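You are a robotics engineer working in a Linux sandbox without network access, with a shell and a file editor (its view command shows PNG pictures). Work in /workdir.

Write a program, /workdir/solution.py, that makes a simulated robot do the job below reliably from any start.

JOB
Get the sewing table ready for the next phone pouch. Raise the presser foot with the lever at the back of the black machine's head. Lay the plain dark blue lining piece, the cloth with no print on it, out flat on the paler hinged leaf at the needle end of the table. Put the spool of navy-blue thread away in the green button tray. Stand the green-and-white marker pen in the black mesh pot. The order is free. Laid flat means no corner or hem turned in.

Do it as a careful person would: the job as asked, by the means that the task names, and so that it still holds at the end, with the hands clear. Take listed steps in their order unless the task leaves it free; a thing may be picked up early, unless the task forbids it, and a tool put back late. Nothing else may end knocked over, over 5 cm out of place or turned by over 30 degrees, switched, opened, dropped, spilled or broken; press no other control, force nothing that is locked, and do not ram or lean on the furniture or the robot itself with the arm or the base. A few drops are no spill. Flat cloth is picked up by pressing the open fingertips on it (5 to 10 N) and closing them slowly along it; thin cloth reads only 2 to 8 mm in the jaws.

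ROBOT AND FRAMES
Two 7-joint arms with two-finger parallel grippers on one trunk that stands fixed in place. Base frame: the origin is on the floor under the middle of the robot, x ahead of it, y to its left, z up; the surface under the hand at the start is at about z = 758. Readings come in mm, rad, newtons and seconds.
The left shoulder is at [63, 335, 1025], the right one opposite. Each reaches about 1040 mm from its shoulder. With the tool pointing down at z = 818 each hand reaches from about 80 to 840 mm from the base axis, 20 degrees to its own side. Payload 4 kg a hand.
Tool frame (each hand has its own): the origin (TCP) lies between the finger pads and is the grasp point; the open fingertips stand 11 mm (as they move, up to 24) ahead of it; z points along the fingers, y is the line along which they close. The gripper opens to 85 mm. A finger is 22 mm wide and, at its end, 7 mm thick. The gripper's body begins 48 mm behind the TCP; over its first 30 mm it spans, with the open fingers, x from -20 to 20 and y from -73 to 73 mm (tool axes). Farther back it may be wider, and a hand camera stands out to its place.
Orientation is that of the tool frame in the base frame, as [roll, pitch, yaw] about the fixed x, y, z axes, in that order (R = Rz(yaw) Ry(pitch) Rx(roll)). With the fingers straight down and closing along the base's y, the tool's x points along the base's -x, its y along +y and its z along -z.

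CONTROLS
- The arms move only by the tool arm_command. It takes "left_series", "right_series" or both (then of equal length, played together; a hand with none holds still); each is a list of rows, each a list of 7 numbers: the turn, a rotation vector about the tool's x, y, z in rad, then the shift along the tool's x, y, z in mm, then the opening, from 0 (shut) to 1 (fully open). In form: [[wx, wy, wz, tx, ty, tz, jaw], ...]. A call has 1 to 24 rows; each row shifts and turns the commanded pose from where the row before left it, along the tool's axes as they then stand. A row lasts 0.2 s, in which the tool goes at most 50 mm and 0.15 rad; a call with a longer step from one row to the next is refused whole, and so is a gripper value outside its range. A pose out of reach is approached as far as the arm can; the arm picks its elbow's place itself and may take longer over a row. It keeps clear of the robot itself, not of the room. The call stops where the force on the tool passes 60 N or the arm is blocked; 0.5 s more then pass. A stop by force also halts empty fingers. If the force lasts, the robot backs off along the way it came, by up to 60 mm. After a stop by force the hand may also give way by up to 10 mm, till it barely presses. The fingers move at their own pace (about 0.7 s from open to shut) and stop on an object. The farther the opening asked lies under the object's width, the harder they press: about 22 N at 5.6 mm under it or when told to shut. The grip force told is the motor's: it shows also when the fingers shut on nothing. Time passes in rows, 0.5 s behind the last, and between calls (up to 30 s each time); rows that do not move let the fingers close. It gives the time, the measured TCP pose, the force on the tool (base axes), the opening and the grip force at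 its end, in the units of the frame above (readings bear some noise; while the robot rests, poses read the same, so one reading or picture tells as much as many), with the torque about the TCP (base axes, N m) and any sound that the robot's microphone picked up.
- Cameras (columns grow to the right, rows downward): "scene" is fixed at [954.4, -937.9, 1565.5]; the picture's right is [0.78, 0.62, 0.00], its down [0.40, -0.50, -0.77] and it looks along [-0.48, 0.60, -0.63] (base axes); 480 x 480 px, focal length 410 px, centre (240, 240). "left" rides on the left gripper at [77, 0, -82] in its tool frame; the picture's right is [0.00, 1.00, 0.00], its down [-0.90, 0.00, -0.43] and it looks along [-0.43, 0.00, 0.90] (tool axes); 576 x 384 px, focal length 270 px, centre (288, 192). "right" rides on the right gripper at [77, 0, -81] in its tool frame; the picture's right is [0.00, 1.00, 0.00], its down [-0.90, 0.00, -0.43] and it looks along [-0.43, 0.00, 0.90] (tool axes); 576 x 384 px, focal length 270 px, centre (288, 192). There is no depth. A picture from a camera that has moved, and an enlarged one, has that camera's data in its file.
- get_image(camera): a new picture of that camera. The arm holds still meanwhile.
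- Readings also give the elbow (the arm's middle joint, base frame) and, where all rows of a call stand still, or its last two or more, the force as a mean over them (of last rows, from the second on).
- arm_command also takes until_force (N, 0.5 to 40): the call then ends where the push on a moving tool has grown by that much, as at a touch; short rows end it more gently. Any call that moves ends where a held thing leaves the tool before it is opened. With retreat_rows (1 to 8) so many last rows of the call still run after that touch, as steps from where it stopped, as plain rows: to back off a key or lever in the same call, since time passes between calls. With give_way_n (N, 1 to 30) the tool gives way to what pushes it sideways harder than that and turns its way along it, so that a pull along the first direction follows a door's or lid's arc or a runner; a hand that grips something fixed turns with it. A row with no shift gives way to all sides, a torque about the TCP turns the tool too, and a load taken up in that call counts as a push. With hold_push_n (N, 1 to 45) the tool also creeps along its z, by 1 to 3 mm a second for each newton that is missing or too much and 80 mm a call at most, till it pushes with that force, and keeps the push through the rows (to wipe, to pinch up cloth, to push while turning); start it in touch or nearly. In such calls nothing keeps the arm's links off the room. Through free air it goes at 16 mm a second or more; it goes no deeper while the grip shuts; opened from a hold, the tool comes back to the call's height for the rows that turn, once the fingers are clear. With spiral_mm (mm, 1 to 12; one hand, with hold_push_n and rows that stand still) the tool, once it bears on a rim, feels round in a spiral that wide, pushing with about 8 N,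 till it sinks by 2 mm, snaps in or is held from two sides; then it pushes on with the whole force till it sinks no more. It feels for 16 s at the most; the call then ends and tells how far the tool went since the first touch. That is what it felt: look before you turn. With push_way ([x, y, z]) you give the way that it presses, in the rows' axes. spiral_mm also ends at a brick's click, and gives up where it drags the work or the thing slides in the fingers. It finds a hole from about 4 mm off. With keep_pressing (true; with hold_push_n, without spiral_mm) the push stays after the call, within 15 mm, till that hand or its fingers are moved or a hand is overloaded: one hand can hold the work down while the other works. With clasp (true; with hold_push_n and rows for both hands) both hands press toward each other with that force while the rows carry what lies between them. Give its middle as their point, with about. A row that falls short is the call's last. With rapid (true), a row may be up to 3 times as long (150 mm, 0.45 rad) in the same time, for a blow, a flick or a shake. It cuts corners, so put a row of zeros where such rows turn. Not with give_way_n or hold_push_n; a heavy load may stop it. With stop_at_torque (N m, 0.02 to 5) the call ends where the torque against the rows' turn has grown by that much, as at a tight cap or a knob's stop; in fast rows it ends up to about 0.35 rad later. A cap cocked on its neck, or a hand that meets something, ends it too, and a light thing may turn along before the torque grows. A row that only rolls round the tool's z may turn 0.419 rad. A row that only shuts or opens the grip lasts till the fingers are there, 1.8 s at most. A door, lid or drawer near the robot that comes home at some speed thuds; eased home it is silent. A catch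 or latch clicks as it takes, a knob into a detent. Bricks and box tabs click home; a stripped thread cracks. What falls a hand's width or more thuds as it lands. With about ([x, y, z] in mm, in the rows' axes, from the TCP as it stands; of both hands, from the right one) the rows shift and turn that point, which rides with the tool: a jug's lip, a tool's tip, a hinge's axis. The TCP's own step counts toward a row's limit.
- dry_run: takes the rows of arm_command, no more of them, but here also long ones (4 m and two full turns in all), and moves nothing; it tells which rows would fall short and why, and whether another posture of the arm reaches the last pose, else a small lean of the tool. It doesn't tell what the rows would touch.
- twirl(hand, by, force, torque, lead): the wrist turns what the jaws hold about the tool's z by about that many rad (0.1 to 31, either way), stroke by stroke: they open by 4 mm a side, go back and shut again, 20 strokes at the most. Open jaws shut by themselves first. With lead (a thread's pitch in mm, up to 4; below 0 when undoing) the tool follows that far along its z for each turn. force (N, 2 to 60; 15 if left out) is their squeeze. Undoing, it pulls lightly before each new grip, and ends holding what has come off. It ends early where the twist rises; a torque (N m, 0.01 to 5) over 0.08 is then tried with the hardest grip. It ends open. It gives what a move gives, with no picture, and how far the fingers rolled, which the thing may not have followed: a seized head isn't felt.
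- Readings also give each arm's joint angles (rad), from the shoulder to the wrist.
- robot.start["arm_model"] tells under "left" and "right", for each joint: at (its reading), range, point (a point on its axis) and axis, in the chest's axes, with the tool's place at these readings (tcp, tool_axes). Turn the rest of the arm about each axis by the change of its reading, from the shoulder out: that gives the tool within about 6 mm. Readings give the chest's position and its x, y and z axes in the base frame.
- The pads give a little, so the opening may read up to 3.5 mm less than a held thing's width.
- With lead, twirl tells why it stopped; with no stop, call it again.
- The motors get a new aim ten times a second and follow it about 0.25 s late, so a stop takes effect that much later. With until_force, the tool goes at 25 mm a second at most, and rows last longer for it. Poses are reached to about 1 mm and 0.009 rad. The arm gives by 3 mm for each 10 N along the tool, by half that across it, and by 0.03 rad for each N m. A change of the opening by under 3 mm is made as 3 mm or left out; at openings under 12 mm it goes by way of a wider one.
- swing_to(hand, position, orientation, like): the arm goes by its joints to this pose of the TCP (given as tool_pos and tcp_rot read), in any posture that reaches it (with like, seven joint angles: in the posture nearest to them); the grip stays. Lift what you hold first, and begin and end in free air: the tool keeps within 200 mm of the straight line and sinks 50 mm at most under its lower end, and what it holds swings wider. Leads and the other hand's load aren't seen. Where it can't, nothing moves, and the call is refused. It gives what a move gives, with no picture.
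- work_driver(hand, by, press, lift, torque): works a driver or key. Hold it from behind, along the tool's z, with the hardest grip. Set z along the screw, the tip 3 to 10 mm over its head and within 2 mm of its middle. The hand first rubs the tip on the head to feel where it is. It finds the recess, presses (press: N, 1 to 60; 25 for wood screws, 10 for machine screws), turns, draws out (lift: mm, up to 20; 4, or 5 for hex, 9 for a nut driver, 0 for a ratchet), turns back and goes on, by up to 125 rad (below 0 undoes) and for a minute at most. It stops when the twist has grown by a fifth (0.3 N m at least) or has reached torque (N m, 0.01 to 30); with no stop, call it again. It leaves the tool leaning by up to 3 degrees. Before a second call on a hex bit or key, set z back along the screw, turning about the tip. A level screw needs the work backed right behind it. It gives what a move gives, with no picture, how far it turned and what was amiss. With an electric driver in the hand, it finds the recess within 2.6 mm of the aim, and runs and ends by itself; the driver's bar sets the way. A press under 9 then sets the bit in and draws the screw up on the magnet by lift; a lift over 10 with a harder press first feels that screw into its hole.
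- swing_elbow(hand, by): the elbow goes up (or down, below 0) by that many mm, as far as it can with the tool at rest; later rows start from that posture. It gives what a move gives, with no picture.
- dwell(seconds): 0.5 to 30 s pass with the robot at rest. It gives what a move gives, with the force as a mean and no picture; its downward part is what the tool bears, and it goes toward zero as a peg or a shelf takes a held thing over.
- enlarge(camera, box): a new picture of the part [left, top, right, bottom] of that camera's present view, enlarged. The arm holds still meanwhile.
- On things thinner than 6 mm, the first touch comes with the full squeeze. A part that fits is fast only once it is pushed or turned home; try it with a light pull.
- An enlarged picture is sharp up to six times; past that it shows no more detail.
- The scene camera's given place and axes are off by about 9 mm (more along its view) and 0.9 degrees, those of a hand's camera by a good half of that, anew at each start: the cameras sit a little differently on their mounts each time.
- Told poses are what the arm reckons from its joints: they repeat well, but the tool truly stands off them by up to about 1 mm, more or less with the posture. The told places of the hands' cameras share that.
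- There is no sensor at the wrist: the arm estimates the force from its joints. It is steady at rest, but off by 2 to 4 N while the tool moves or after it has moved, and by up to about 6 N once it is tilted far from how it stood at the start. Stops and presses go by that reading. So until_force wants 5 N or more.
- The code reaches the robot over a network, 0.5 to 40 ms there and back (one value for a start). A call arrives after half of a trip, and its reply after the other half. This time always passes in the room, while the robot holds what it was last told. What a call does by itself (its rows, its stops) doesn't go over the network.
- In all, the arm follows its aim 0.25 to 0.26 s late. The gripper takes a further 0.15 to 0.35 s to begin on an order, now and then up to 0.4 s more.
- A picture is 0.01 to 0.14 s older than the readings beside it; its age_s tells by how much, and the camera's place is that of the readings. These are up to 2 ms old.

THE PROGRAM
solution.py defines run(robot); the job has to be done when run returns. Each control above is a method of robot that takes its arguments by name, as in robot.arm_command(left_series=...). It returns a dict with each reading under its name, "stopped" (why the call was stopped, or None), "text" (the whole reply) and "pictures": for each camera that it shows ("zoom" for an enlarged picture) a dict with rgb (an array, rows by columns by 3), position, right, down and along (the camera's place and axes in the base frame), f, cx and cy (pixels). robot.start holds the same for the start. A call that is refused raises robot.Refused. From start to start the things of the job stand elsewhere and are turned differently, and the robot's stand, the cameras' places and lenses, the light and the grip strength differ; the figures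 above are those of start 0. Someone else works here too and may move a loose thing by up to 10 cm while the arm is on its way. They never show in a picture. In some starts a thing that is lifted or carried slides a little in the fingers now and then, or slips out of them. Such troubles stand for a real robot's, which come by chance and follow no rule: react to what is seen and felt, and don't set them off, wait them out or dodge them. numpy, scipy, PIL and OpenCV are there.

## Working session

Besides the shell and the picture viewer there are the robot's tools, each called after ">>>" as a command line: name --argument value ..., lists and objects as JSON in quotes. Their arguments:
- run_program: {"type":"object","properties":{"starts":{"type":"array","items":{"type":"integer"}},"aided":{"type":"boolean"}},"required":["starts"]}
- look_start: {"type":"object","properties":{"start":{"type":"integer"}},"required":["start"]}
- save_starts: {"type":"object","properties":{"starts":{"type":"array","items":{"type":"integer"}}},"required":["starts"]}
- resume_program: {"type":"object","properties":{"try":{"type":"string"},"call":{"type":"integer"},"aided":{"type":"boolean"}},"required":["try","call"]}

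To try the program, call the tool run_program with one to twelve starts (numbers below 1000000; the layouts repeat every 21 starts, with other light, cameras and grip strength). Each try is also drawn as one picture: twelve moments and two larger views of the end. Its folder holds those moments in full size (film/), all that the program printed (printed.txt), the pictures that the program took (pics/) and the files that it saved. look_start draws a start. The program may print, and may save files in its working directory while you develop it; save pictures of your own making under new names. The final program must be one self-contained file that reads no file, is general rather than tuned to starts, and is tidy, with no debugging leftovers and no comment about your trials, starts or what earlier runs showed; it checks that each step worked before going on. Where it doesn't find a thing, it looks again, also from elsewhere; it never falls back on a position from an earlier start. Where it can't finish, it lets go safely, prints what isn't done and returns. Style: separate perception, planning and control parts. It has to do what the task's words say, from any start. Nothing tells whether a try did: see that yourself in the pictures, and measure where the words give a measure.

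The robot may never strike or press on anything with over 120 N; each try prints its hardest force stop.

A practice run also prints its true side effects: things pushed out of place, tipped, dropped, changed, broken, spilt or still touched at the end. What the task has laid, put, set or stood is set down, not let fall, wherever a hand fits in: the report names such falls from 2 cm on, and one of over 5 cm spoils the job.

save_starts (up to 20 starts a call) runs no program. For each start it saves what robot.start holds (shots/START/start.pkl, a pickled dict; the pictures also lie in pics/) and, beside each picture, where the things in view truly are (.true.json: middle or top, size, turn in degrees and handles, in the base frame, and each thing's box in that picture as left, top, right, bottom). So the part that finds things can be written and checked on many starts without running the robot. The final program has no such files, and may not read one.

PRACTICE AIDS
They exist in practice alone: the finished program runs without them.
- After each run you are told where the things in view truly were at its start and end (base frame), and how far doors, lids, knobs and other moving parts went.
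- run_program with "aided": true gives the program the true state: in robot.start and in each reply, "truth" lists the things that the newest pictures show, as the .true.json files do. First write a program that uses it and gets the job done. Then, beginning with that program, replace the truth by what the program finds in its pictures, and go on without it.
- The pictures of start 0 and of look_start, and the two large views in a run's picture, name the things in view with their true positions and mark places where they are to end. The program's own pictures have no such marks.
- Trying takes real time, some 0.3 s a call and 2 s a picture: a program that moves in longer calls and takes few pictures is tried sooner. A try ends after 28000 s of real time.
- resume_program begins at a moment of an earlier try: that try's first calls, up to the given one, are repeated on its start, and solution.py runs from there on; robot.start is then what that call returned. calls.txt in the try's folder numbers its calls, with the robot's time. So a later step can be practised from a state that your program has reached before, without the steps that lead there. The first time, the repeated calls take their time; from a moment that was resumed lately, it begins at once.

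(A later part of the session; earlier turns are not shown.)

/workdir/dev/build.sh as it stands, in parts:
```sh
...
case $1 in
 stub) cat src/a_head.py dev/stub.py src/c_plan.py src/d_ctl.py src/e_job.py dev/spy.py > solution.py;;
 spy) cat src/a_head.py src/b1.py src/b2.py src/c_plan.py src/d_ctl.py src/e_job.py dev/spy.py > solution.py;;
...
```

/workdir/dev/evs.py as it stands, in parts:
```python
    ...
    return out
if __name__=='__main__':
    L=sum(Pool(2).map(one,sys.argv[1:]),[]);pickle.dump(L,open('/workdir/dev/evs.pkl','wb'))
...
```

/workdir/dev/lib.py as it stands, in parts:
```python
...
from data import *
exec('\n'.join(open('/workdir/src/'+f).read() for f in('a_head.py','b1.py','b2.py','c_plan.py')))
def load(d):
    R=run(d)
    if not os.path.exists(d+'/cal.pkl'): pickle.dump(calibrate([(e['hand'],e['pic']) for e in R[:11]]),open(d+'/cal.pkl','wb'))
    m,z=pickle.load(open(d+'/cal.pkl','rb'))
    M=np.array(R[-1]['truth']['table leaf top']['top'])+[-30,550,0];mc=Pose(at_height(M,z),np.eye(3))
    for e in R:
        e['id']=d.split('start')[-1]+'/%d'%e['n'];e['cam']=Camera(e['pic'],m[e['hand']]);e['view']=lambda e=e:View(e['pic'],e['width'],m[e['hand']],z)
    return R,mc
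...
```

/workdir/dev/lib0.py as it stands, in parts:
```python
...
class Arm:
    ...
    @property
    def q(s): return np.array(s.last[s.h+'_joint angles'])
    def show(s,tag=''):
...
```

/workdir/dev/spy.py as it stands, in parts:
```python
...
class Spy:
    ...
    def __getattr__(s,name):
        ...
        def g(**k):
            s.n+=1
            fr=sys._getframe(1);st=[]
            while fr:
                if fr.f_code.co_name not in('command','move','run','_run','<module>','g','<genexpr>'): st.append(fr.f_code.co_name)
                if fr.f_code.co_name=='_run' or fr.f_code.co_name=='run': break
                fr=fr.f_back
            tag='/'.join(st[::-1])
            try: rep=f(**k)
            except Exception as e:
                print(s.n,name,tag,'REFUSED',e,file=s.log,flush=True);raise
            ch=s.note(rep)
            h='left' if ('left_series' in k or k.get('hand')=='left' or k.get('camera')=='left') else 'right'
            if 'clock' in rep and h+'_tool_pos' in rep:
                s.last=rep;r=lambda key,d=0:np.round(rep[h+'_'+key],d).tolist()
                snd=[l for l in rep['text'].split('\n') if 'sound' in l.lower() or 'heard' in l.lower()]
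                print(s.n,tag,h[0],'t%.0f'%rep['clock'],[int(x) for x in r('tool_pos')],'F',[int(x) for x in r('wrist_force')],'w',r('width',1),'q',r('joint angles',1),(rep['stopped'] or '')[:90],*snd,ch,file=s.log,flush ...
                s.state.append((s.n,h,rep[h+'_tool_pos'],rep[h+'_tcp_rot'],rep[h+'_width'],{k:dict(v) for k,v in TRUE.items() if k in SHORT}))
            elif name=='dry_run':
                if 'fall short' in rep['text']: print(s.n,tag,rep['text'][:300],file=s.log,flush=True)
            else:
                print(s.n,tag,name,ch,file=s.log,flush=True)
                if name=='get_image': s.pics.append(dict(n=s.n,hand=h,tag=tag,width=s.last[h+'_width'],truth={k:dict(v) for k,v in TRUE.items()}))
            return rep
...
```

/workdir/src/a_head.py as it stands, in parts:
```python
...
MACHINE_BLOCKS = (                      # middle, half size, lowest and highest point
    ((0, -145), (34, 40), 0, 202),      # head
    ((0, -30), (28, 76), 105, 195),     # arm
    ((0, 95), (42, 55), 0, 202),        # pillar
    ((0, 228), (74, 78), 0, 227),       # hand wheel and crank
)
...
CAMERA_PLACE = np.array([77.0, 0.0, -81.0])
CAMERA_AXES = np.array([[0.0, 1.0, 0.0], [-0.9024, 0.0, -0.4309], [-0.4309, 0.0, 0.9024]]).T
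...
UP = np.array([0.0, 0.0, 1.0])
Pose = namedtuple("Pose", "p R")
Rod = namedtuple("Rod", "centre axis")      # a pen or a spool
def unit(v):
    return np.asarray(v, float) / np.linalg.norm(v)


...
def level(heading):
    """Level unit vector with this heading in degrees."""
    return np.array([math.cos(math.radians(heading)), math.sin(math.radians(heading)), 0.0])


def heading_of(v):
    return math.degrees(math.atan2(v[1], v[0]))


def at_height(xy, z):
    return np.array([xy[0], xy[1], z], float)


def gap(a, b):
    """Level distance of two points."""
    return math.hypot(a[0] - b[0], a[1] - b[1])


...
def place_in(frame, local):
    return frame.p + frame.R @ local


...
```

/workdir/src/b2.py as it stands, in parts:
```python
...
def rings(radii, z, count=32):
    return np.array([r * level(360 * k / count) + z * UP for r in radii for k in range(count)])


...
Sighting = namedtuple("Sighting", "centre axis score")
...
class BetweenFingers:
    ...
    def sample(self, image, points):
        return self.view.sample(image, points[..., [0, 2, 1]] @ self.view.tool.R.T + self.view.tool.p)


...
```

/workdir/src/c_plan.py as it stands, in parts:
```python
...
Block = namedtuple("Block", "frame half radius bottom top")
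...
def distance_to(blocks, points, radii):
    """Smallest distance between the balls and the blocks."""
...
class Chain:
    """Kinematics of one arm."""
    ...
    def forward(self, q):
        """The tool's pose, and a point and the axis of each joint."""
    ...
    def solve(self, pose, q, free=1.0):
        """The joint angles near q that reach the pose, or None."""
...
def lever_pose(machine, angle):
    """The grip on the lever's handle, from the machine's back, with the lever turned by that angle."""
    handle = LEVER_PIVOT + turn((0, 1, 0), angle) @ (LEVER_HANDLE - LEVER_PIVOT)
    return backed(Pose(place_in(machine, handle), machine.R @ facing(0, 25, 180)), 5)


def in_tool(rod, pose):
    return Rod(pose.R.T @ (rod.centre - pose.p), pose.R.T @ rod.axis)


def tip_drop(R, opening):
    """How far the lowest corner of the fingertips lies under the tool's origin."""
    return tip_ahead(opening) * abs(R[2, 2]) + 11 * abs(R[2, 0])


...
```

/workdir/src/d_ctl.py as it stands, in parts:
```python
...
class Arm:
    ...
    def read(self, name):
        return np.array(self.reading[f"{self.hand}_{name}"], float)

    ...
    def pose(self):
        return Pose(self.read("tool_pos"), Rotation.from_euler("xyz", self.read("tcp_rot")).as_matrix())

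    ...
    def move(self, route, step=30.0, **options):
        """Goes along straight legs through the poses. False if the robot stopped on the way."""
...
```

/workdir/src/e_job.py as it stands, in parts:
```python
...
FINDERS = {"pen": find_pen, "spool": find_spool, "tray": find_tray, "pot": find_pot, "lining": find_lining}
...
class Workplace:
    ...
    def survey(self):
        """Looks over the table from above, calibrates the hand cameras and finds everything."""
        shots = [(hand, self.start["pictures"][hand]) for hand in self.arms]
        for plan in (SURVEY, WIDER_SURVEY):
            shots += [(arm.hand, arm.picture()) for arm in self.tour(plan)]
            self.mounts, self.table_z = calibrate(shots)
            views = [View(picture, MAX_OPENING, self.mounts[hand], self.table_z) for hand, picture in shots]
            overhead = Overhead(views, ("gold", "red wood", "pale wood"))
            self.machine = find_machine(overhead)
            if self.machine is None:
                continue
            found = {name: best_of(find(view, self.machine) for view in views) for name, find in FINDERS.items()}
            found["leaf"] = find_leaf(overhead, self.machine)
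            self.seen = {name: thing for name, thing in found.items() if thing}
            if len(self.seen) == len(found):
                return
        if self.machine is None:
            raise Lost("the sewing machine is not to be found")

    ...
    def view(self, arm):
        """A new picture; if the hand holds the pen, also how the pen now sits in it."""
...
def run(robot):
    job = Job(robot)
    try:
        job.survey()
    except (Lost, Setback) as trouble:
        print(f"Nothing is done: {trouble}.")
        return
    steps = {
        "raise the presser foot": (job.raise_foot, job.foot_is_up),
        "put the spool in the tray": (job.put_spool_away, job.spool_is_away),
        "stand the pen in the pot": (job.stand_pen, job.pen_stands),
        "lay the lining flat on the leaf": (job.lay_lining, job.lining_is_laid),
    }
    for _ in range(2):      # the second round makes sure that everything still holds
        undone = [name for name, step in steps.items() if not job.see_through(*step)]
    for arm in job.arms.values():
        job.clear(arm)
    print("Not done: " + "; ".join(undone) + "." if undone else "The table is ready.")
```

>>> run_program --starts '[25,28,29,30,31]' --aided true

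```text
start 25: the program ran to its end; ended at 114 s after 41 calls; force stops 0; side effects: none; picture: runs/014_start25/film.png
truly, at the start (base frame, mm): presser foot lever middle [449.0, -97.0, 839.0], turned to -0.0 degrees (shut 0.0, open 80.0); quilted lining piece middle [838.0, -478.0, 759.0], its own corners [[934.0, -559.0, 758.0], [942.0, -411.0, 758.0], [744.0, -400.0, 759.0], [737.0, -548.0, 759.0]], 100% lying open; table leaf top top [530.0, -500.0, 758.0], turned 90.0 degrees; navy thread spool middle [500.0, 118.0, 968.0], turned 90.0 degrees; button tray middle [927.0, 64.0, 771.0], turned -27.0 degrees; marker pen middle [480.0, -270.0, 767.0], turned 90.0 degrees; pen pot middle [821.0, -130.0, 807.0], turned 70.0 degrees; foot pressure screw middle [483.0, -96.0, 956.0], turned to 0.0 degrees (shut -180.0, open 180.0); bobbin winder lever middle [468.0, 162.0, 954.0], turned to 0.0 degrees (shut 0.0, open 50.0); winder spindle middle [512.0, 158.0, 950.0], turned to 0.0 degrees (shut 0.0, open 360.0); thread take-up lever middle [500.0, -113.0, 920.0], slid to -0.0 (shut -35.0, open 12.0); hand wheel middle [500.0, 219.0, 903.0], turned to -0.0 degrees (shut 0.0, open 360.0); needle bar middle [496.0, -99.0, 865.0], slid to 7.7 (shut -3.0, open 29.0); thread tension dial middle [481.0, -122.0, 861.0], turned to 0.0 degrees (shut -120.0, open 120.0); hand crank middle [500.0, 298.0, 956.0], turned to -0.0 degrees (shut 0.0, open 360.0); presser foot middle [484.0, -100.0, 816.0], slid to -0.0 (shut 0.0, open 10.0)
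truly, at the end (base frame, mm): presser foot lever middle [430.0, -97.0, 882.0], turned to 80.0 degrees (shut 0.0, open 80.0); quilted lining piece middle [838.0, -478.0, 759.0], its own corners [[934.0, -559.0, 758.0], [942.0, -411.0, 758.0], [744.0, -400.0, 759.0], [737.0, -548.0, 759.0]], 100% lying open; table leaf top top [530.0, -500.0, 758.0], turned 90.0 degrees; navy thread spool middle [500.0, 118.0, 968.0], turned 90.0 degrees; button tray middle [927.0, 64.0, 771.0], turned -27.0 degrees; marker pen middle [480.0, -270.0, 767.0], turned 90.0 degrees; pen pot middle [821.0, -130.0, 807.0], turned 70.0 degrees; winder spindle middle [512.0, 158.0, 950.0], turned to 0.0 degrees (shut 0.0, open 360.0); bobbin winder lever middle [468.0, 162.0, 954.0], turned to 0.0 degrees (shut 0.0, open 50.0); hand wheel middle [500.0, 219.0, 903.0], turned to -0.0 degrees (shut 0.0, open 360.0); stitch length lever middle [552.0, 156.0, 829.0], turned to 22.0 degrees (shut 30.0, open -28.0); hand crank middle [500.0, 298.0, 956.0], turned to -0.0 degrees (shut 0.0, open 360.0); foot pressure screw middle [483.0, -96.0, 956.0], turned to 0.0 degrees (shut -180.0, open 180.0); needle bar middle [496.0, -99.0, 865.0], slid to 7.7 (shut -3.0, open 29.0); presser foot middle [484.0, -100.0, 824.0], slid to 8.3 (shut 0.0, open 10.0); thread tension dial middle [481.0, -122.0, 861.0], turned to 0.0 degrees (shut -120.0, open 120.0)
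truly, parts that move: presser foot lever turns from 0 (shut) to 80 (open) degrees: -0 at the start, -0 to 80 on the way, 80 at the end; foot pressure screw turns from -180 (shut) to 180 (open) degrees: 0 at the start, 0 to 0 on the way, 0 at the end; bobbin winder lever turns from 0 (shut) to 50 (open) degrees: 0 at the start, 0 to 0 on the way, 0 at the end; winder spindle turns from 0 (shut) to 360 (open) degrees: 0 at the start, 0 to 0 on the way, 0 at the end; thread take-up lever slides from -35 (shut) to 12 (open) mm: -0 at the start, -0 to -0 on the way, -0 at the end; hand wheel turns from 0 (shut) to 360 (open) degrees: -0 at the start, -0 to -0 on the way, -0 at the end; needle bar slides from -3 (shut) to 29 (open) mm: 7.7 at the start, 7.7 to 7.7 on the way, 7.7 at the end; thread tension dial turns from -120 (shut) to 120 (open) degrees: 0 at the start, 0 to 0 on the way, 0 at the end
  File "solution.py", line 1491, in run
    undone = [name for name, step in steps.items() if not job.see_through(*step)]
                                                          ~~~~~~~~~~~~~~~^^^^^^^
  File "solution.py", line 1470, in see_through
    self.attempt(action)
    ~~~~~~~~~~~~^^^^^^^^
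  File "solution.py", line 1438, in attempt
    return action()
  File "solution.py", line 1340, in put_spool_away
    self.pick(arm, grip, (21, 47))
    ~~~~~~~~~^^^^^^^^^^^^^^^^^^^^^
  File "solution.py", line 1255, in pick
    self.expect(grip.load.name, place_in(grip.pose, grip.load.rod.centre))
    ~~~~~~~~~~~^^^^^^^^^^^^^^^^^^^^^^^^^^^^^^^^^^^^^^^^^^^^^^^^^^^^^^^^^^^
  File "solution.py", line 1127, in expect
    self.seen[name] = Sighting(place, UP, 0.0, 0.0)
                      ~~~~~~~~^^^^^^^^^^^^^^^^^^^^^
TypeError: Sighting.__new__() takes 4 positional arguments but 5 were given

start 28: the program ran to its end; ended at 109 s after 41 calls; force stops 0; side effects: none; picture: runs/014_start28/film.png
truly, at the start (base frame, mm): presser foot lever middle [449.0, -197.0, 839.0], turned to -0.0 degrees (shut 0.0, open 80.0); quilted lining piece middle [838.0, -579.0, 759.0], its own corners [[934.0, -659.0, 758.0], [942.0, -511.0, 758.0], [744.0, -500.0, 759.0], [737.0, -649.0, 759.0]], 100% lying open; table leaf top top [530.0, -600.0, 758.0], turned 90.0 degrees; navy thread spool middle [500.0, 18.0, 968.0], turned 90.0 degrees; button tray middle [789.0, 31.0, 771.0], turned 150.0 degrees; marker pen middle [480.0, -370.0, 767.0], turned 90.0 degrees; pen pot middle [672.0, -219.0, 807.0], turned -166.0 degrees; bobbin winder lever middle [469.0, 62.0, 954.0], turned to 0.0 degrees (shut 0.0, open 50.0); winder spindle middle [512.0, 58.0, 950.0], turned to 0.0 degrees (shut 0.0, open 360.0); foot pressure screw middle [482.0, -196.0, 956.0], turned to 0.0 degrees (shut -180.0, open 180.0); hand wheel middle [500.0, 119.0, 903.0], turned to -0.0 degrees (shut 0.0, open 360.0); hand crank middle [500.0, 198.0, 956.0], turned to -0.0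 degrees (shut 0.0, open 360.0); thread take-up lever middle [500.0, -213.0, 920.0], slid to -0.0 (shut -35.0, open 12.0); needle bar middle [496.0, -199.0, 865.0], slid to 7.7 (shut -3.0, open 29.0); thread tension dial middle [481.0, -222.0, 861.0], turned to 0.0 degrees (shut -120.0, open 120.0); presser foot middle [484.0, -200.0, 816.0], slid to -0.0 (shut 0.0, open 10.0)
truly, at the end (base frame, mm): presser foot lever middle [430.0, -197.0, 882.0], turned to 80.0 degrees (shut 0.0, open 80.0); quilted lining piece middle [838.0, -579.0, 759.0], its own corners [[934.0, -659.0, 758.0], [942.0, -511.0, 758.0], [744.0, -500.0, 759.0], [737.0, -649.0, 759.0]], 100% lying open; table leaf top top [530.0, -600.0, 758.0], turned 90.0 degrees; navy thread spool middle [500.0, 18.0, 968.0], turned 90.0 degrees; button tray middle [789.0, 31.0, 771.0], turned 150.0 degrees; marker pen middle [480.0, -370.0, 767.0], turned 90.0 degrees; pen pot middle [672.0, -219.0, 807.0], turned -166.0 degrees; winder spindle middle [512.0, 58.0, 950.0], turned to 0.0 degrees (shut 0.0, open 360.0); bobbin winder lever middle [469.0, 62.0, 954.0], turned to 0.0 degrees (shut 0.0, open 50.0); hand wheel middle [500.0, 119.0, 903.0], turned to -0.0 degrees (shut 0.0, open 360.0); stitch length lever middle [552.0, 56.0, 829.0], turned to 22.0 degrees (shut 30.0, open -28.0); hand crank middle [500.0, 198.0, 956.0], turned to -0.0 degrees (shut 0.0, open 360.0); foot pressure screw middle [482.0, -196.0, 956.0], turned to 0.0 degrees (shut -180.0, open 180.0); needle bar middle [496.0, -199.0, 865.0], slid to 7.7 (shut -3.0, open 29.0); presser foot middle [484.0, -200.0, 824.0], slid to 8.3 (shut 0.0, open 10.0); thread tension dial middle [481.0, -222.0, 861.0], turned to 0.0 degrees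 (shut -120.0, open 120.0)
truly, parts that move: presser foot lever turns from 0 (shut) to 80 (open) degrees: -0 at the start, -0 to 80 on the way, 80 at the end; bobbin winder lever turns from 0 (shut) to 50 (open) degrees: 0 at the start, 0 to 0 on the way, 0 at the end; winder spindle turns from 0 (shut) to 360 (open) degrees: 0 at the start, 0 to 0 on the way, 0 at the end; foot pressure screw turns from -180 (shut) to 180 (open) degrees: 0 at the start, 0 to 0 on the way, 0 at the end; hand wheel turns from 0 (shut) to 360 (open) degrees: -0 at the start, -0 to -0 on the way, -0 at the end; hand crank turns from 0 (shut) to 360 (open) degrees: -0 at the start, -0 to -0 on the way, -0 at the end; thread take-up lever slides from -35 (shut) to 12 (open) mm: -0 at the start, -0 to -0 on the way, -0 at the end; needle bar slides from -3 (shut) to 29 (open) mm: 7.7 at the start, 7.7 to 7.7 on the way, 7.7 at the end
  File "solution.py", line 1491, in run
    undone = [name for name, step in steps.items() if not job.see_through(*step)]
                                                          ~~~~~~~~~~~~~~~^^^^^^^
  File "solution.py", line 1470, in see_through
    self.attempt(action)
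    ~~~~~~~~~~~~^^^^^^^^
  File "solution.py", line 1438, in attempt
    return action()
  File "solution.py", line 1340, in put_spool_away
    self.pick(arm, grip, (21, 47))
    ~~~~~~~~~^^^^^^^^^^^^^^^^^^^^^
  File "solution.py", line 1255, in pick
    self.expect(grip.load.name, place_in(grip.pose, grip.load.rod.centre))
    ~~~~~~~~~~~^^^^^^^^^^^^^^^^^^^^^^^^^^^^^^^^^^^^^^^^^^^^^^^^^^^^^^^^^^^
  File "solution.py", line 1127, in expect
    self.seen[name] = Sighting(place, UP, 0.0, 0.0)
                      ~~~~~~~~^^^^^^^^^^^^^^^^^^^^^
TypeError: Sighting.__new__() takes 4 positional arguments but 5 were given

start 29: the program ran to its end; ended at 108 s after 41 calls; force stops 0; side effects: none; picture: runs/014_start29/film.png
truly, at the start (base frame, mm): presser foot lever middle [449.0, -197.0, 839.0], turned to -0.0 degrees (shut 0.0, open 80.0); quilted lining piece middle [838.0, -578.0, 759.0], its own corners [[934.0, -659.0, 758.0], [942.0, -511.0, 758.0], [744.0, -500.0, 759.0], [737.0, -648.0, 759.0]], 100% lying open; table leaf top top [530.0, -600.0, 758.0], turned 90.0 degrees; navy thread spool middle [500.0, 18.0, 968.0], turned 90.0 degrees; button tray middle [792.0, 71.0, 771.0], turned 69.0 degrees; marker pen middle [480.0, -370.0, 767.0], turned 90.0 degrees; pen pot middle [811.0, -224.0, 807.0], turned -157.0 degrees; bobbin winder lever middle [469.0, 62.0, 954.0], turned to 0.0 degrees (shut 0.0, open 50.0); winder spindle middle [512.0, 58.0, 950.0], turned to 0.0 degrees (shut 0.0, open 360.0); foot pressure screw middle [483.0, -196.0, 956.0], turned to 0.0 degrees (shut -180.0, open 180.0); hand wheel middle [500.0, 119.0, 903.0], turned to -0.0 degrees (shut 0.0, open 360.0); thread take-up lever middle [500.0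, -213.0, 920.0], slid to -0.0 (shut -35.0, open 12.0); hand crank middle [500.0, 198.0, 956.0], turned to -0.0 degrees (shut 0.0, open 360.0); needle bar middle [496.0, -199.0, 865.0], slid to 7.7 (shut -3.0, open 29.0); thread tension dial middle [481.0, -222.0, 861.0], turned to 0.0 degrees (shut -120.0, open 120.0); presser foot middle [484.0, -200.0, 816.0], slid to -0.0 (shut 0.0, open 10.0)
truly, at the end (base frame, mm): presser foot lever middle [430.0, -197.0, 882.0], turned to 80.0 degrees (shut 0.0, open 80.0); quilted lining piece middle [838.0, -578.0, 759.0], its own corners [[934.0, -659.0, 758.0], [942.0, -511.0, 758.0], [744.0, -500.0, 759.0], [737.0, -648.0, 759.0]], 100% lying open; table leaf top top [530.0, -600.0, 758.0], turned 90.0 degrees; navy thread spool middle [500.0, 18.0, 968.0], turned 90.0 degrees; button tray middle [792.0, 71.0, 771.0], turned 69.0 degrees; marker pen middle [480.0, -370.0, 767.0], turned 90.0 degrees; pen pot middle [811.0, -224.0, 807.0], turned -157.0 degrees; winder spindle middle [512.0, 58.0, 950.0], turned to 0.0 degrees (shut 0.0, open 360.0); bobbin winder lever middle [469.0, 62.0, 954.0], turned to 0.0 degrees (shut 0.0, open 50.0); hand wheel middle [500.0, 119.0, 903.0], turned to -0.0 degrees (shut 0.0, open 360.0); stitch length lever middle [552.0, 56.0, 829.0], turned to 22.0 degrees (shut 30.0, open -28.0); hand crank middle [500.0, 198.0, 956.0], turned to -0.0 degrees (shut 0.0, open 360.0); foot pressure screw middle [483.0, -196.0, 956.0], turned to 0.0 degrees (shut -180.0, open 180.0); needle bar middle [496.0, -199.0, 865.0], slid to 7.7 (shut -3.0, open 29.0); presser foot middle [484.0, -200.0, 824.0], slid to 8.3 (shut 0.0, open 10.0); thread tension dial middle [481.0, -222.0, 861.0], turned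 to 0.0 degrees (shut -120.0, open 120.0)
truly, parts that move: presser foot lever turns from 0 (shut) to 80 (open) degrees: -0 at the start, -0 to 80 on the way, 80 at the end; bobbin winder lever turns from 0 (shut) to 50 (open) degrees: 0 at the start, 0 to 0 on the way, 0 at the end; winder spindle turns from 0 (shut) to 360 (open) degrees: 0 at the start, 0 to 0 on the way, 0 at the end; foot pressure screw turns from -180 (shut) to 180 (open) degrees: 0 at the start, 0 to 0 on the way, 0 at the end; hand wheel turns from 0 (shut) to 360 (open) degrees: -0 at the start, -0 to -0 on the way, -0 at the end; thread take-up lever slides from -35 (shut) to 12 (open) mm: -0 at the start, -0 to -0 on the way, -0 at the end; hand crank turns from 0 (shut) to 360 (open) degrees: -0 at the start, -0 to -0 on the way, -0 at the end; needle bar slides from -3 (shut) to 29 (open) mm: 7.7 at the start, 7.7 to 7.7 on the way, 7.7 at the end
  File "solution.py", line 1491, in run
    undone = [name for name, step in steps.items() if not job.see_through(*step)]
                                                          ~~~~~~~~~~~~~~~^^^^^^^
  File "solution.py", line 1470, in see_through
    self.attempt(action)
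    ~~~~~~~~~~~~^^^^^^^^
  File "solution.py", line 1438, in attempt
    return action()
  File "solution.py", line 1340, in put_spool_away
    self.pick(arm, grip, (21, 47))
    ~~~~~~~~~^^^^^^^^^^^^^^^^^^^^^
  File "solution.py", line 1255, in pick
    self.expect(grip.load.name, place_in(grip.pose, grip.load.rod.centre))
    ~~~~~~~~~~~^^^^^^^^^^^^^^^^^^^^^^^^^^^^^^^^^^^^^^^^^^^^^^^^^^^^^^^^^^^
  File "solution.py", line 1127, in expect
    self.seen[name] = Sighting(place, UP, 0.0, 0.0)
                      ~~~~~~~~^^^^^^^^^^^^^^^^^^^^^
TypeError: Sighting.__new__() takes 4 positional arguments but 5 were given

start 30: the program ran to its end; ended at 106 s after 41 calls; force stops 0; side effects: none; picture: runs/014_start30/film.png
truly, at the start (base frame, mm): presser foot lever middle [449.0, -97.0, 839.0], turned to -0.0 degrees (shut 0.0, open 80.0); quilted lining piece middle [838.0, -478.0, 759.0], its own corners [[934.0, -559.0, 758.0], [942.0, -411.0, 758.0], [744.0, -400.0, 759.0], [737.0, -548.0, 759.0]], 100% lying open; table leaf top top [530.0, -500.0, 758.0], turned 90.0 degrees; navy thread spool middle [500.0, 118.0, 968.0], turned 90.0 degrees; button tray middle [828.0, 151.0, 771.0], turned -22.0 degrees; marker pen middle [480.0, -270.0, 767.0], turned 90.0 degrees; pen pot middle [832.0, -174.0, 807.0], turned 2.0 degrees; bobbin winder lever middle [468.0, 162.0, 954.0], turned to 0.0 degrees (shut 0.0, open 50.0); winder spindle middle [512.0, 158.0, 950.0], turned to 0.0 degrees (shut 0.0, open 360.0); foot pressure screw middle [483.0, -96.0, 956.0], turned to 0.0 degrees (shut -180.0, open 180.0); thread take-up lever middle [500.0, -113.0, 920.0], slid to -0.0 (shut -35.0, open 12.0); hand wheel middle [500.0, 219.0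, 903.0], turned to -0.0 degrees (shut 0.0, open 360.0); hand crank middle [500.0, 298.0, 956.0], turned to -0.0 degrees (shut 0.0, open 360.0); thread tension dial middle [481.0, -122.0, 861.0], turned to 0.0 degrees (shut -120.0, open 120.0); presser foot middle [484.0, -100.0, 816.0], slid to -0.0 (shut 0.0, open 10.0); slide plate middle [500.0, -144.0, 759.0], slid to 0.0 (shut 0.0, open 52.0)
truly, at the end (base frame, mm): presser foot lever middle [430.0, -97.0, 882.0], turned to 80.0 degrees (shut 0.0, open 80.0); quilted lining piece middle [838.0, -478.0, 759.0], its own corners [[934.0, -559.0, 758.0], [942.0, -411.0, 758.0], [744.0, -400.0, 759.0], [737.0, -548.0, 759.0]], 100% lying open; table leaf top top [530.0, -500.0, 758.0], turned 90.0 degrees; navy thread spool middle [500.0, 118.0, 968.0], turned 90.0 degrees; button tray middle [828.0, 151.0, 771.0], turned -22.0 degrees; marker pen middle [480.0, -270.0, 767.0], turned 90.0 degrees; pen pot middle [832.0, -174.0, 807.0], turned 2.0 degrees; winder spindle middle [512.0, 158.0, 950.0], turned to 0.0 degrees (shut 0.0, open 360.0); bobbin winder lever middle [468.0, 162.0, 954.0], turned to 0.0 degrees (shut 0.0, open 50.0); hand wheel middle [500.0, 219.0, 903.0], turned to -0.0 degrees (shut 0.0, open 360.0); stitch length lever middle [552.0, 156.0, 829.0], turned to 22.0 degrees (shut 30.0, open -28.0); hand crank middle [500.0, 298.0, 956.0], turned to -0.0 degrees (shut 0.0, open 360.0); foot pressure screw middle [483.0, -96.0, 956.0], turned to 0.0 degrees (shut -180.0, open 180.0); needle bar middle [496.0, -99.0, 865.0], slid to 7.7 (shut -3.0, open 29.0); thread tension dial middle [481.0, -122.0, 861.0], turned to 0.0 degrees (shut -120.0, open 120.0); presser foot middle [484.0, -100.0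, 824.0], slid to 8.3 (shut 0.0, open 10.0)
truly, parts that move: presser foot lever turns from 0 (shut) to 80 (open) degrees: -0 at the start, -0 to 80 on the way, 80 at the end; bobbin winder lever turns from 0 (shut) to 50 (open) degrees: 0 at the start, 0 to 0 on the way, 0 at the end; winder spindle turns from 0 (shut) to 360 (open) degrees: 0 at the start, 0 to 0 on the way, 0 at the end; foot pressure screw turns from -180 (shut) to 180 (open) degrees: 0 at the start, 0 to 0 on the way, 0 at the end; thread take-up lever slides from -35 (shut) to 12 (open) mm: -0 at the start, -0 to -0 on the way, -0 at the end; hand wheel turns from 0 (shut) to 360 (open) degrees: -0 at the start, -0 to -0 on the way, -0 at the end; hand crank turns from 0 (shut) to 360 (open) degrees: -0 at the start, -0 to -0 on the way, -0 at the end; thread tension dial turns from -120 (shut) to 120 (open) degrees: 0 at the start, 0 to 0 on the way, 0 at the end
  File "solution.py", line 1491, in run
    undone = [name for name, step in steps.items() if not job.see_through(*step)]
                                                          ~~~~~~~~~~~~~~~^^^^^^^
  File "solution.py", line 1470, in see_through
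    self.attempt(action)
    ~~~~~~~~~~~~^^^^^^^^
  File "solution.py", line 1438, in attempt
    return action()
  File "solution.py", line 1340, in put_spool_away
    self.pick(arm, grip, (21, 47))
    ~~~~~~~~~^^^^^^^^^^^^^^^^^^^^^
  File "solution.py", line 1255, in pick
    self.expect(grip.load.name, place_in(grip.pose, grip.load.rod.centre))
    ~~~~~~~~~~~^^^^^^^^^^^^^^^^^^^^^^^^^^^^^^^^^^^^^^^^^^^^^^^^^^^^^^^^^^^
  File "solution.py", line 1127, in expect
    self.seen[name] = Sighting(place, UP, 0.0, 0.0)
                      ~~~~~~~~^^^^^^^^^^^^^^^^^^^^^
TypeError: Sighting.__new__() takes 4 positional arguments but 5 were given

start 31: the program ran to its end; ended at 105 s after 41 calls; force stops 0; side effects: none; picture: runs/014_start31/film.png
truly, at the start (base frame, mm): presser foot lever middle [399.0, -147.0, 839.0], turned to -0.0 degrees (shut 0.0, open 80.0); quilted lining piece middle [788.0, -528.0, 759.0], its own corners [[884.0, -609.0, 758.0], [892.0, -461.0, 758.0], [694.0, -450.0, 759.0], [687.0, -598.0, 759.0]], 100% lying open; table leaf top top [480.0, -550.0, 758.0], turned 90.0 degrees; navy thread spool middle [450.0, 68.0, 968.0], turned 90.0 degrees; button tray middle [712.0, 2.0, 771.0], turned -88.0 degrees; marker pen middle [430.0, -320.0, 767.0], turned 90.0 degrees; pen pot middle [806.0, -394.0, 807.0], turned -55.0 degrees; winder spindle middle [462.0, 108.0, 950.0], turned to 0.0 degrees (shut 0.0, open 360.0); bobbin winder lever middle [419.0, 112.0, 954.0], turned to 0.0 degrees (shut 0.0, open 50.0); foot pressure screw middle [433.0, -146.0, 956.0], turned to 0.0 degrees (shut -180.0, open 180.0); hand wheel middle [450.0, 169.0, 903.0], turned to -0.0 degrees (shut 0.0, open 360.0); needle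 bar middle [446.0, -149.0, 865.0], slid to 7.7 (shut -3.0, open 29.0); hand crank middle [450.0, 248.0, 956.0], turned to -0.0 degrees (shut 0.0, open 360.0); thread tension dial middle [431.0, -172.0, 861.0], turned to 0.0 degrees (shut -120.0, open 120.0); presser foot middle [434.0, -150.0, 816.0], slid to -0.0 (shut 0.0, open 10.0); slide plate middle [450.0, -194.0, 759.0], slid to 0.0 (shut 0.0, open 52.0)
truly, at the end (base frame, mm): presser foot lever middle [380.0, -147.0, 882.0], turned to 80.0 degrees (shut 0.0, open 80.0); quilted lining piece middle [788.0, -528.0, 759.0], its own corners [[884.0, -609.0, 758.0], [892.0, -461.0, 758.0], [694.0, -450.0, 759.0], [687.0, -598.0, 759.0]], 100% lying open; table leaf top top [480.0, -550.0, 758.0], turned 90.0 degrees; navy thread spool middle [450.0, 68.0, 968.0], turned 90.0 degrees; button tray middle [712.0, 2.0, 771.0], turned -88.0 degrees; marker pen middle [430.0, -320.0, 767.0], turned 90.0 degrees; pen pot middle [806.0, -394.0, 807.0], turned -55.0 degrees; winder spindle middle [462.0, 108.0, 950.0], turned to 0.0 degrees (shut 0.0, open 360.0); bobbin winder lever middle [419.0, 112.0, 954.0], turned to 0.0 degrees (shut 0.0, open 50.0); hand wheel middle [450.0, 169.0, 903.0], turned to -0.0 degrees (shut 0.0, open 360.0); stitch length lever middle [502.0, 106.0, 829.0], turned to 22.0 degrees (shut 30.0, open -28.0); hand crank middle [450.0, 248.0, 956.0], turned to -0.0 degrees (shut 0.0, open 360.0); foot pressure screw middle [433.0, -146.0, 956.0], turned to 0.0 degrees (shut -180.0, open 180.0); needle bar middle [446.0, -149.0, 865.0], slid to 7.7 (shut -3.0, open 29.0); presser foot middle [434.0, -150.0, 824.0], slid to 8.3 (shut 0.0, open 10.0); thread tension dial middle [431.0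, -172.0, 861.0], turned to 0.0 degrees (shut -120.0, open 120.0)
truly, parts that move: presser foot lever turns from 0 (shut) to 80 (open) degrees: -0 at the start, -0 to 80 on the way, 80 at the end; winder spindle turns from 0 (shut) to 360 (open) degrees: 0 at the start, 0 to 0 on the way, 0 at the end; bobbin winder lever turns from 0 (shut) to 50 (open) degrees: 0 at the start, 0 to 0 on the way, 0 at the end; foot pressure screw turns from -180 (shut) to 180 (open) degrees: 0 at the start, 0 to 0 on the way, 0 at the end; hand wheel turns from 0 (shut) to 360 (open) degrees: -0 at the start, -0 to -0 on the way, -0 at the end; needle bar slides from -3 (shut) to 29 (open) mm: 7.7 at the start, 7.7 to 7.7 on the way, 7.7 at the end; hand crank turns from 0 (shut) to 360 (open) degrees: -0 at the start, -0 to -0 on the way, -0 at the end; thread tension dial turns from -120 (shut) to 120 (open) degrees: 0 at the start, 0 to 0 on the way, 0 at the end
  File "solution.py", line 1491, in run
    undone = [name for name, step in steps.items() if not job.see_through(*step)]
                                                          ~~~~~~~~~~~~~~~^^^^^^^
  File "solution.py", line 1470, in see_through
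    self.attempt(action)
    ~~~~~~~~~~~~^^^^^^^^
  File "solution.py", line 1438, in attempt
    return action()
  File "solution.py", line 1340, in put_spool_away
    self.pick(arm, grip, (21, 47))
    ~~~~~~~~~^^^^^^^^^^^^^^^^^^^^^
  File "solution.py", line 1255, in pick
    self.expect(grip.load.name, place_in(grip.pose, grip.load.rod.centre))
    ~~~~~~~~~~~^^^^^^^^^^^^^^^^^^^^^^^^^^^^^^^^^^^^^^^^^^^^^^^^^^^^^^^^^^^
  File "solution.py", line 1127, in expect
    self.seen[name] = Sighting(place, UP, 0.0, 0.0)
                      ~~~~~~~~^^^^^^^^^^^^^^^^^^^^^
TypeError: Sighting.__new__() takes 4 positional arguments but 5 were given
```

```bash
cd /workdir && sed -i 's/Sighting(place, UP, 0.0, 0.0)/Sighting(place, UP, 0.0)/' src/e_job.py && cat > dev/fake.py <<'E'
"""Offline kinematic stand-in: exercises job logic and planning with mocked sight."""
import sys,pickle,json,traceback,io,contextlib as cl,collections,time
import numpy as np
src='\n'.join(open('/workdir/src/'+f).read() for f in('a_head.py','b1.py','b2.py','c_plan.py','d_ctl.py','e_job.py'))
exec(compile(src,'all.py','exec'));open('/workdir/dev/all.py','w').write(src)
class Refused(Exception): pass
class Fake:
    Refused=Refused
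    def __init__(s,k,seed,slip,move):
        s.rng=np.random.default_rng(seed);s.start=pickle.load(open(f'/workdir/shots/{k}/start.pkl','rb'))
        T={}
        for c in('scene','left','right'):
            for t in json.load(open(f'/workdir/shots/{k}/pics/000_{c}.true.json')): T[t['name']]=t
        s.leaf=np.array(T['table leaf top']['top'],float);s.M=Pose(s.leaf+[-30,550,0],np.eye(3))
        s.o={'spool':Rod(s.M.p+[0,68,210.5],UP),'pen':Rod(s.M.p+[-20,-320,9],level(90)),'lining':Rod(s.M.p+[338,-528,1],level(-3)),
             'tray':Rod(at_height(T['button tray']['centre'],758),UP),'pot':Rod(at_height(T['pen pot']['centre'],758),UP)}
        s.ch={h:Chain(s.start,h) for h in('left','right')};s.q={h:np.array(s.start[h+'_joint angles']) for h in s.ch}
        s.pose={h:s.ch[h].forward(s.q[h])[0] for h in s.ch};s.w={h:85. for h in s.ch};s.held={h:None for h in s.ch}
        s.n=0;s.slip=slip;s.lever=0;s.notes=[];s.move=move;s.minclear=99
    def reply(s,stopped=None):
        s.n+=1;r={'stopped':stopped,'text':''}
        for h in s.ch: r.update({h+'_tool_pos':s.pose[h].p,h+'_tcp_rot':Rotation.from_matrix(s.pose[h].R).as_euler('xyz'),h+'_width':s.w[h],h+'_joint angles':s.q[h]})
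        return r
    def free(s,name,p,r):
        m=p-s.M.p
        if not(-90<m[0]<590 and -720<m[1]<560): return False
        if abs(m[0])<45+r and (40-r<m[1]<150+r or abs(m[1]+150)<15+r): return False
        return all(gap(p,s.o[o].centre)>d+r for o,d in(('tray',68),('pot',42),('pen',20),('spool',25)) if o!=name)
    def scatter(s,name,p,spread):
        while True:
            c=at_height(p,758)+np.r_[s.rng.normal(0,spread,2),0];a=level(s.rng.uniform(0,360));L=55 if name=='pen' else 8
            if all(s.free(name,c+t*L*a,10 if name=='pen' else 16) for t in(-1,-.5,0,.5,1)): break
        s.o[name]=Rod(c+21.5*UP,UP) if name=='spool' and s.rng.random()<.2 else Rod(c+(9 if name=='pen' else 14)*UP,a)
        s.notes.append((name,(s.o[name].centre-s.M.p).round().tolist(),round(heading_of(s.o[name].axis))))
    def lowest(s,h,pose):
        z=pose.p[2]-tip_drop(pose.R,s.w[h])-758
        if s.held[h]:
            n,rod=s.held[h];c=place_in(pose,rod.centre);az=abs((pose.R@rod.axis)[2]);L,r=(67.5,9) if n=='pen' else (21.5,14)
            floor=758+(7 if gap(c,s.o['tray'].centre)<45 else 4 if gap(c,s.o['pot'].centre)<45 else 0)
            z=min(z,c[2]-L*az-r*math.sqrt(max(0,1-az*az))-floor)
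        return z
    def arm_command(s,until_force=None,hold_push_n=None,push_way=None,**k):
        (key,rows),=k.items();h=key.split('_')[0];assert 1<=len(rows)<=24
        for r in rows:
            if np.linalg.norm(r[:3])>.1501 or np.linalg.norm(r[3:6])>50.01: raise Refused('long row')
        for r in rows:
            p=s.pose[h];new=Pose(p.p+p.R@r[3:6],p.R@Rotation.from_rotvec(r[:3]).as_matrix())
            if until_force and s.lowest(h,new)<-1 and new.p[2]<p.p[2]-.1: return s.reply('force')
            q=s.ch[h].solve(new,s.q[h])
            if q is None: return s.reply()
            s.q[h],s.pose[h]=q,new
            if hold_push_n: s.o['lining']=Rod(s.o['lining'].centre+new.p-p.p,s.o['lining'].axis)
            want=r[6]*85
            if s.held[h] and want>s.w[h]+2:
                n=s.held[h][0];s.held[h]=None
            if not s.held[h]:
                s.w[h]=want
                if np.linalg.norm(new.p-lever_pose(s.M,s.lever).p)<9 or (s.lever<0): s.w[h]=max(want,11.6)
                if want<12 and any(np.linalg.norm(new.p-lever_pose(s.M,a).p)<5 for a in range(0,84,2)) : s.w[h]=11.6;s.lever=82 if np.linalg.norm(new.p-lever_pose(s.M,82).p)<5 else s.lever
                for n,wd in(('pen',17),('spool',27)):
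                    rod=in_tool(s.o[n],new);t=np.clip(((0,0,14)-rod.centre)@rod.axis,-50 if n=='pen' else -15,50 if n=='pen' else 15)
                    if want<wd and np.linalg.norm(rod.centre+t*rod.axis-(0,0,14))<14:
                        pt=rod.centre+t*rod.axis;ax=rod.axis
                        if abs(ax[1])<.85: ax=unit(ax*(1,0,1))
                        s.held[h]=(n,Rod(pt*(1,0,1)-t*ax,ax));s.w[h]=wd
            if s.held[h]:
                n,rod=s.held[h];s.o[n]=Rod(place_in(new,rod.centre),new.R@rod.axis)
                if np.linalg.norm(r[3:6])>6 and s.rng.random()<s.slip and len(s.notes)<4:
                    s.held[h]=None;s.w[h]=0;s.scatter(n,s.o[n].centre,120 if n=='spool' else 50);return s.reply('the held thing left the tool')
            for n in list(s.move):
                if np.linalg.norm(new.p-s.o[n].centre)<s.move[n]:
                    del s.move[n]
                    for _ in range(50):
                        c=s.o[n].centre+s.rng.uniform(50,100)*level(s.rng.uniform(0,360));m=c-s.M.p
                        if s.free(n,c,65) and (n=='lining' or m[1]>-400) and (n in('pen','lining') or m[0]>130): s.o[n]=Rod(c,s.o[n].axis);s.notes.append(('moved',n,m.round().tolist()));break
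        return s.reply()
    def dry_run(s,**k): return {'text':''}
    def swing_to(s,hand,position,orientation,like):
        s.q[hand]=np.array(like);s.pose[hand]=Pose(np.array(position),Rotation.from_euler('xyz',orientation).as_matrix());return s.reply()
    def get_image(s,camera):
        p=s.pose[camera];A=p.R@CAMERA_AXES;s.n+=1
        return {'pictures':{camera:dict(rgb=np.zeros((384,576,3),np.uint8),position=place_in(p,CAMERA_PLACE),right=A[:,0],down=A[:,1],along=A[:,2],f=270.,cx=288.,cy=192.)}}
F=None
def colour_layers(rgb): return {}
def calibrate(shots): return {'left':np.zeros(7),'right':np.zeros(7)},758.
def Overhead(*a): return None
def find_machine(o): return F.M
def find_leaf(o,m): return Sighting(F.leaf,level(0),1)
def find_held_pen(v,e,c): return e
def bare_spots(v,l): return np.zeros((0,3))
def shows_pen_in_pot(v,pot): return gap(F.o['pen'].centre,F.o['pot'].centre)<35
def finder(n):
    def f(view,machine,expected=None):
        c,a=F.o[n]
        if n=='pen' and abs(a[2])>.5: return None
        if expected and np.abs(c-expected.centre)[:2].max()>160 and not(n=='spool' and c[2]>900): return None
        if n=='pen': P=c+np.linspace(-65,65,12)[:,None]*a
        elif n=='pot': P=c+np.vstack([rings((40,),98,12),rings((35,),0,12)])
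        else: P=c+rings(({'spool':18,'tray':50,'lining':80}[n],),0,12)
        seen=view.sample(view.clear,P[None])[1][0]
        M=[Block(Pose(place_in(F.M,at_height(m,0)),F.M.R),hf,0,758+b,758+t) for m,hf,b,t in MACHINE_BLOCKS[:3]]
        if c[2]<900: seen=seen*[distance_to(M,np.linspace(p,view.eye,25),0)>0 for p in P]
        if seen.mean()<(.5 if expected else .9) or np.linalg.norm(c-view.eye)>650: return None
        if n=='spool' and a[2]>.7 and unit(view.eye-c)[2]>.9 and not(expected and expected.score>0 and gap(expected.centre,c)<14): return None
        return Sighting(c+np.r_[F.rng.normal(0,1.5,2),0],UP if abs(a[2])>.7 else unit(a*(1,1,0)),1.)
    return f
for n in FINDERS: FINDERS[n]=finder(n)
def one(a):
    global F
    k,seed,slip,mv=a;F=Fake(k,seed,slip,{})
    if mv: F.move={str(F.rng.choice(['pen','pot','tray','lining'])):F.rng.uniform(120,300)}
    out=io.StringIO();t=time.process_time()
    with cl.redirect_stdout(out):
        try: run(F)
        except Exception: print('CRASH',traceback.format_exc()[-500:])
    ok=gap(F.o['spool'].centre,F.o['tray'].centre)<30 and gap(F.o['pen'].centre,F.o['pot'].centre)<30 and gap(F.o['lining'].centre,F.leaf)<30
    L=[l for l in out.getvalue().split('\n') if l and 'slipped' not in l and 'is ready' not in l]
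    return k,seed,ok,F.n,round(time.process_time()-t),F.notes,dict(collections.Counter(L))
if __name__=='__main__':
    from multiprocessing import Pool
    slip,mv,s0,n=float(sys.argv[1]),int(sys.argv[2]),int(sys.argv[3]),int(sys.argv[4]);good=0
    for r in Pool(2).imap(one,[(s%21,s,slip,mv) for s in range(s0,s0+n)]):
        good+=r[2]
        if not r[2] or r[6]: print(r,flush=True)
    print('ok',good,'of',n)
E
export OMP_NUM_THREADS=1; time python3 dev/fake.py 0 0 0 21
```

```text
multiprocessing.pool.RemoteTraceback: 
"""
Traceback (most recent call last):
  File "/workdir/dev/fake.py", line 110, in one
    k,seed,slip,mv=a;F=Fake(k,seed,slip,{})
                       ~~~~^^^^^^^^^^^^^^^^
  File "/workdir/dev/fake.py", line 13, in __init__
    for t in json.load(open(f'/workdir/shots/{k}/pics/000_{c}.true.json')): T[t['name']]=t
                                                                              ~^^^^^^^^
TypeError: string indices must be integers, not 'str'
"""

The above exception was the direct cause of the following exception:

Traceback (most recent call last):
  File "/workdir/dev/fake.py", line 122, in <module>
    for r in Pool(2).imap(one,[(s%21,s,slip,mv) for s in range(s0,s0+n)]):
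             ~~~~~~~~~~~~^^^^^^^^^^^^^^^^^^^^^^^^^^^^^^^^^^^^^^^^^^^^^^^^
TypeError: string indices must be integers, not 'str'

real	0m0.603s
user	0m0.453s
sys	0m0.116s
```

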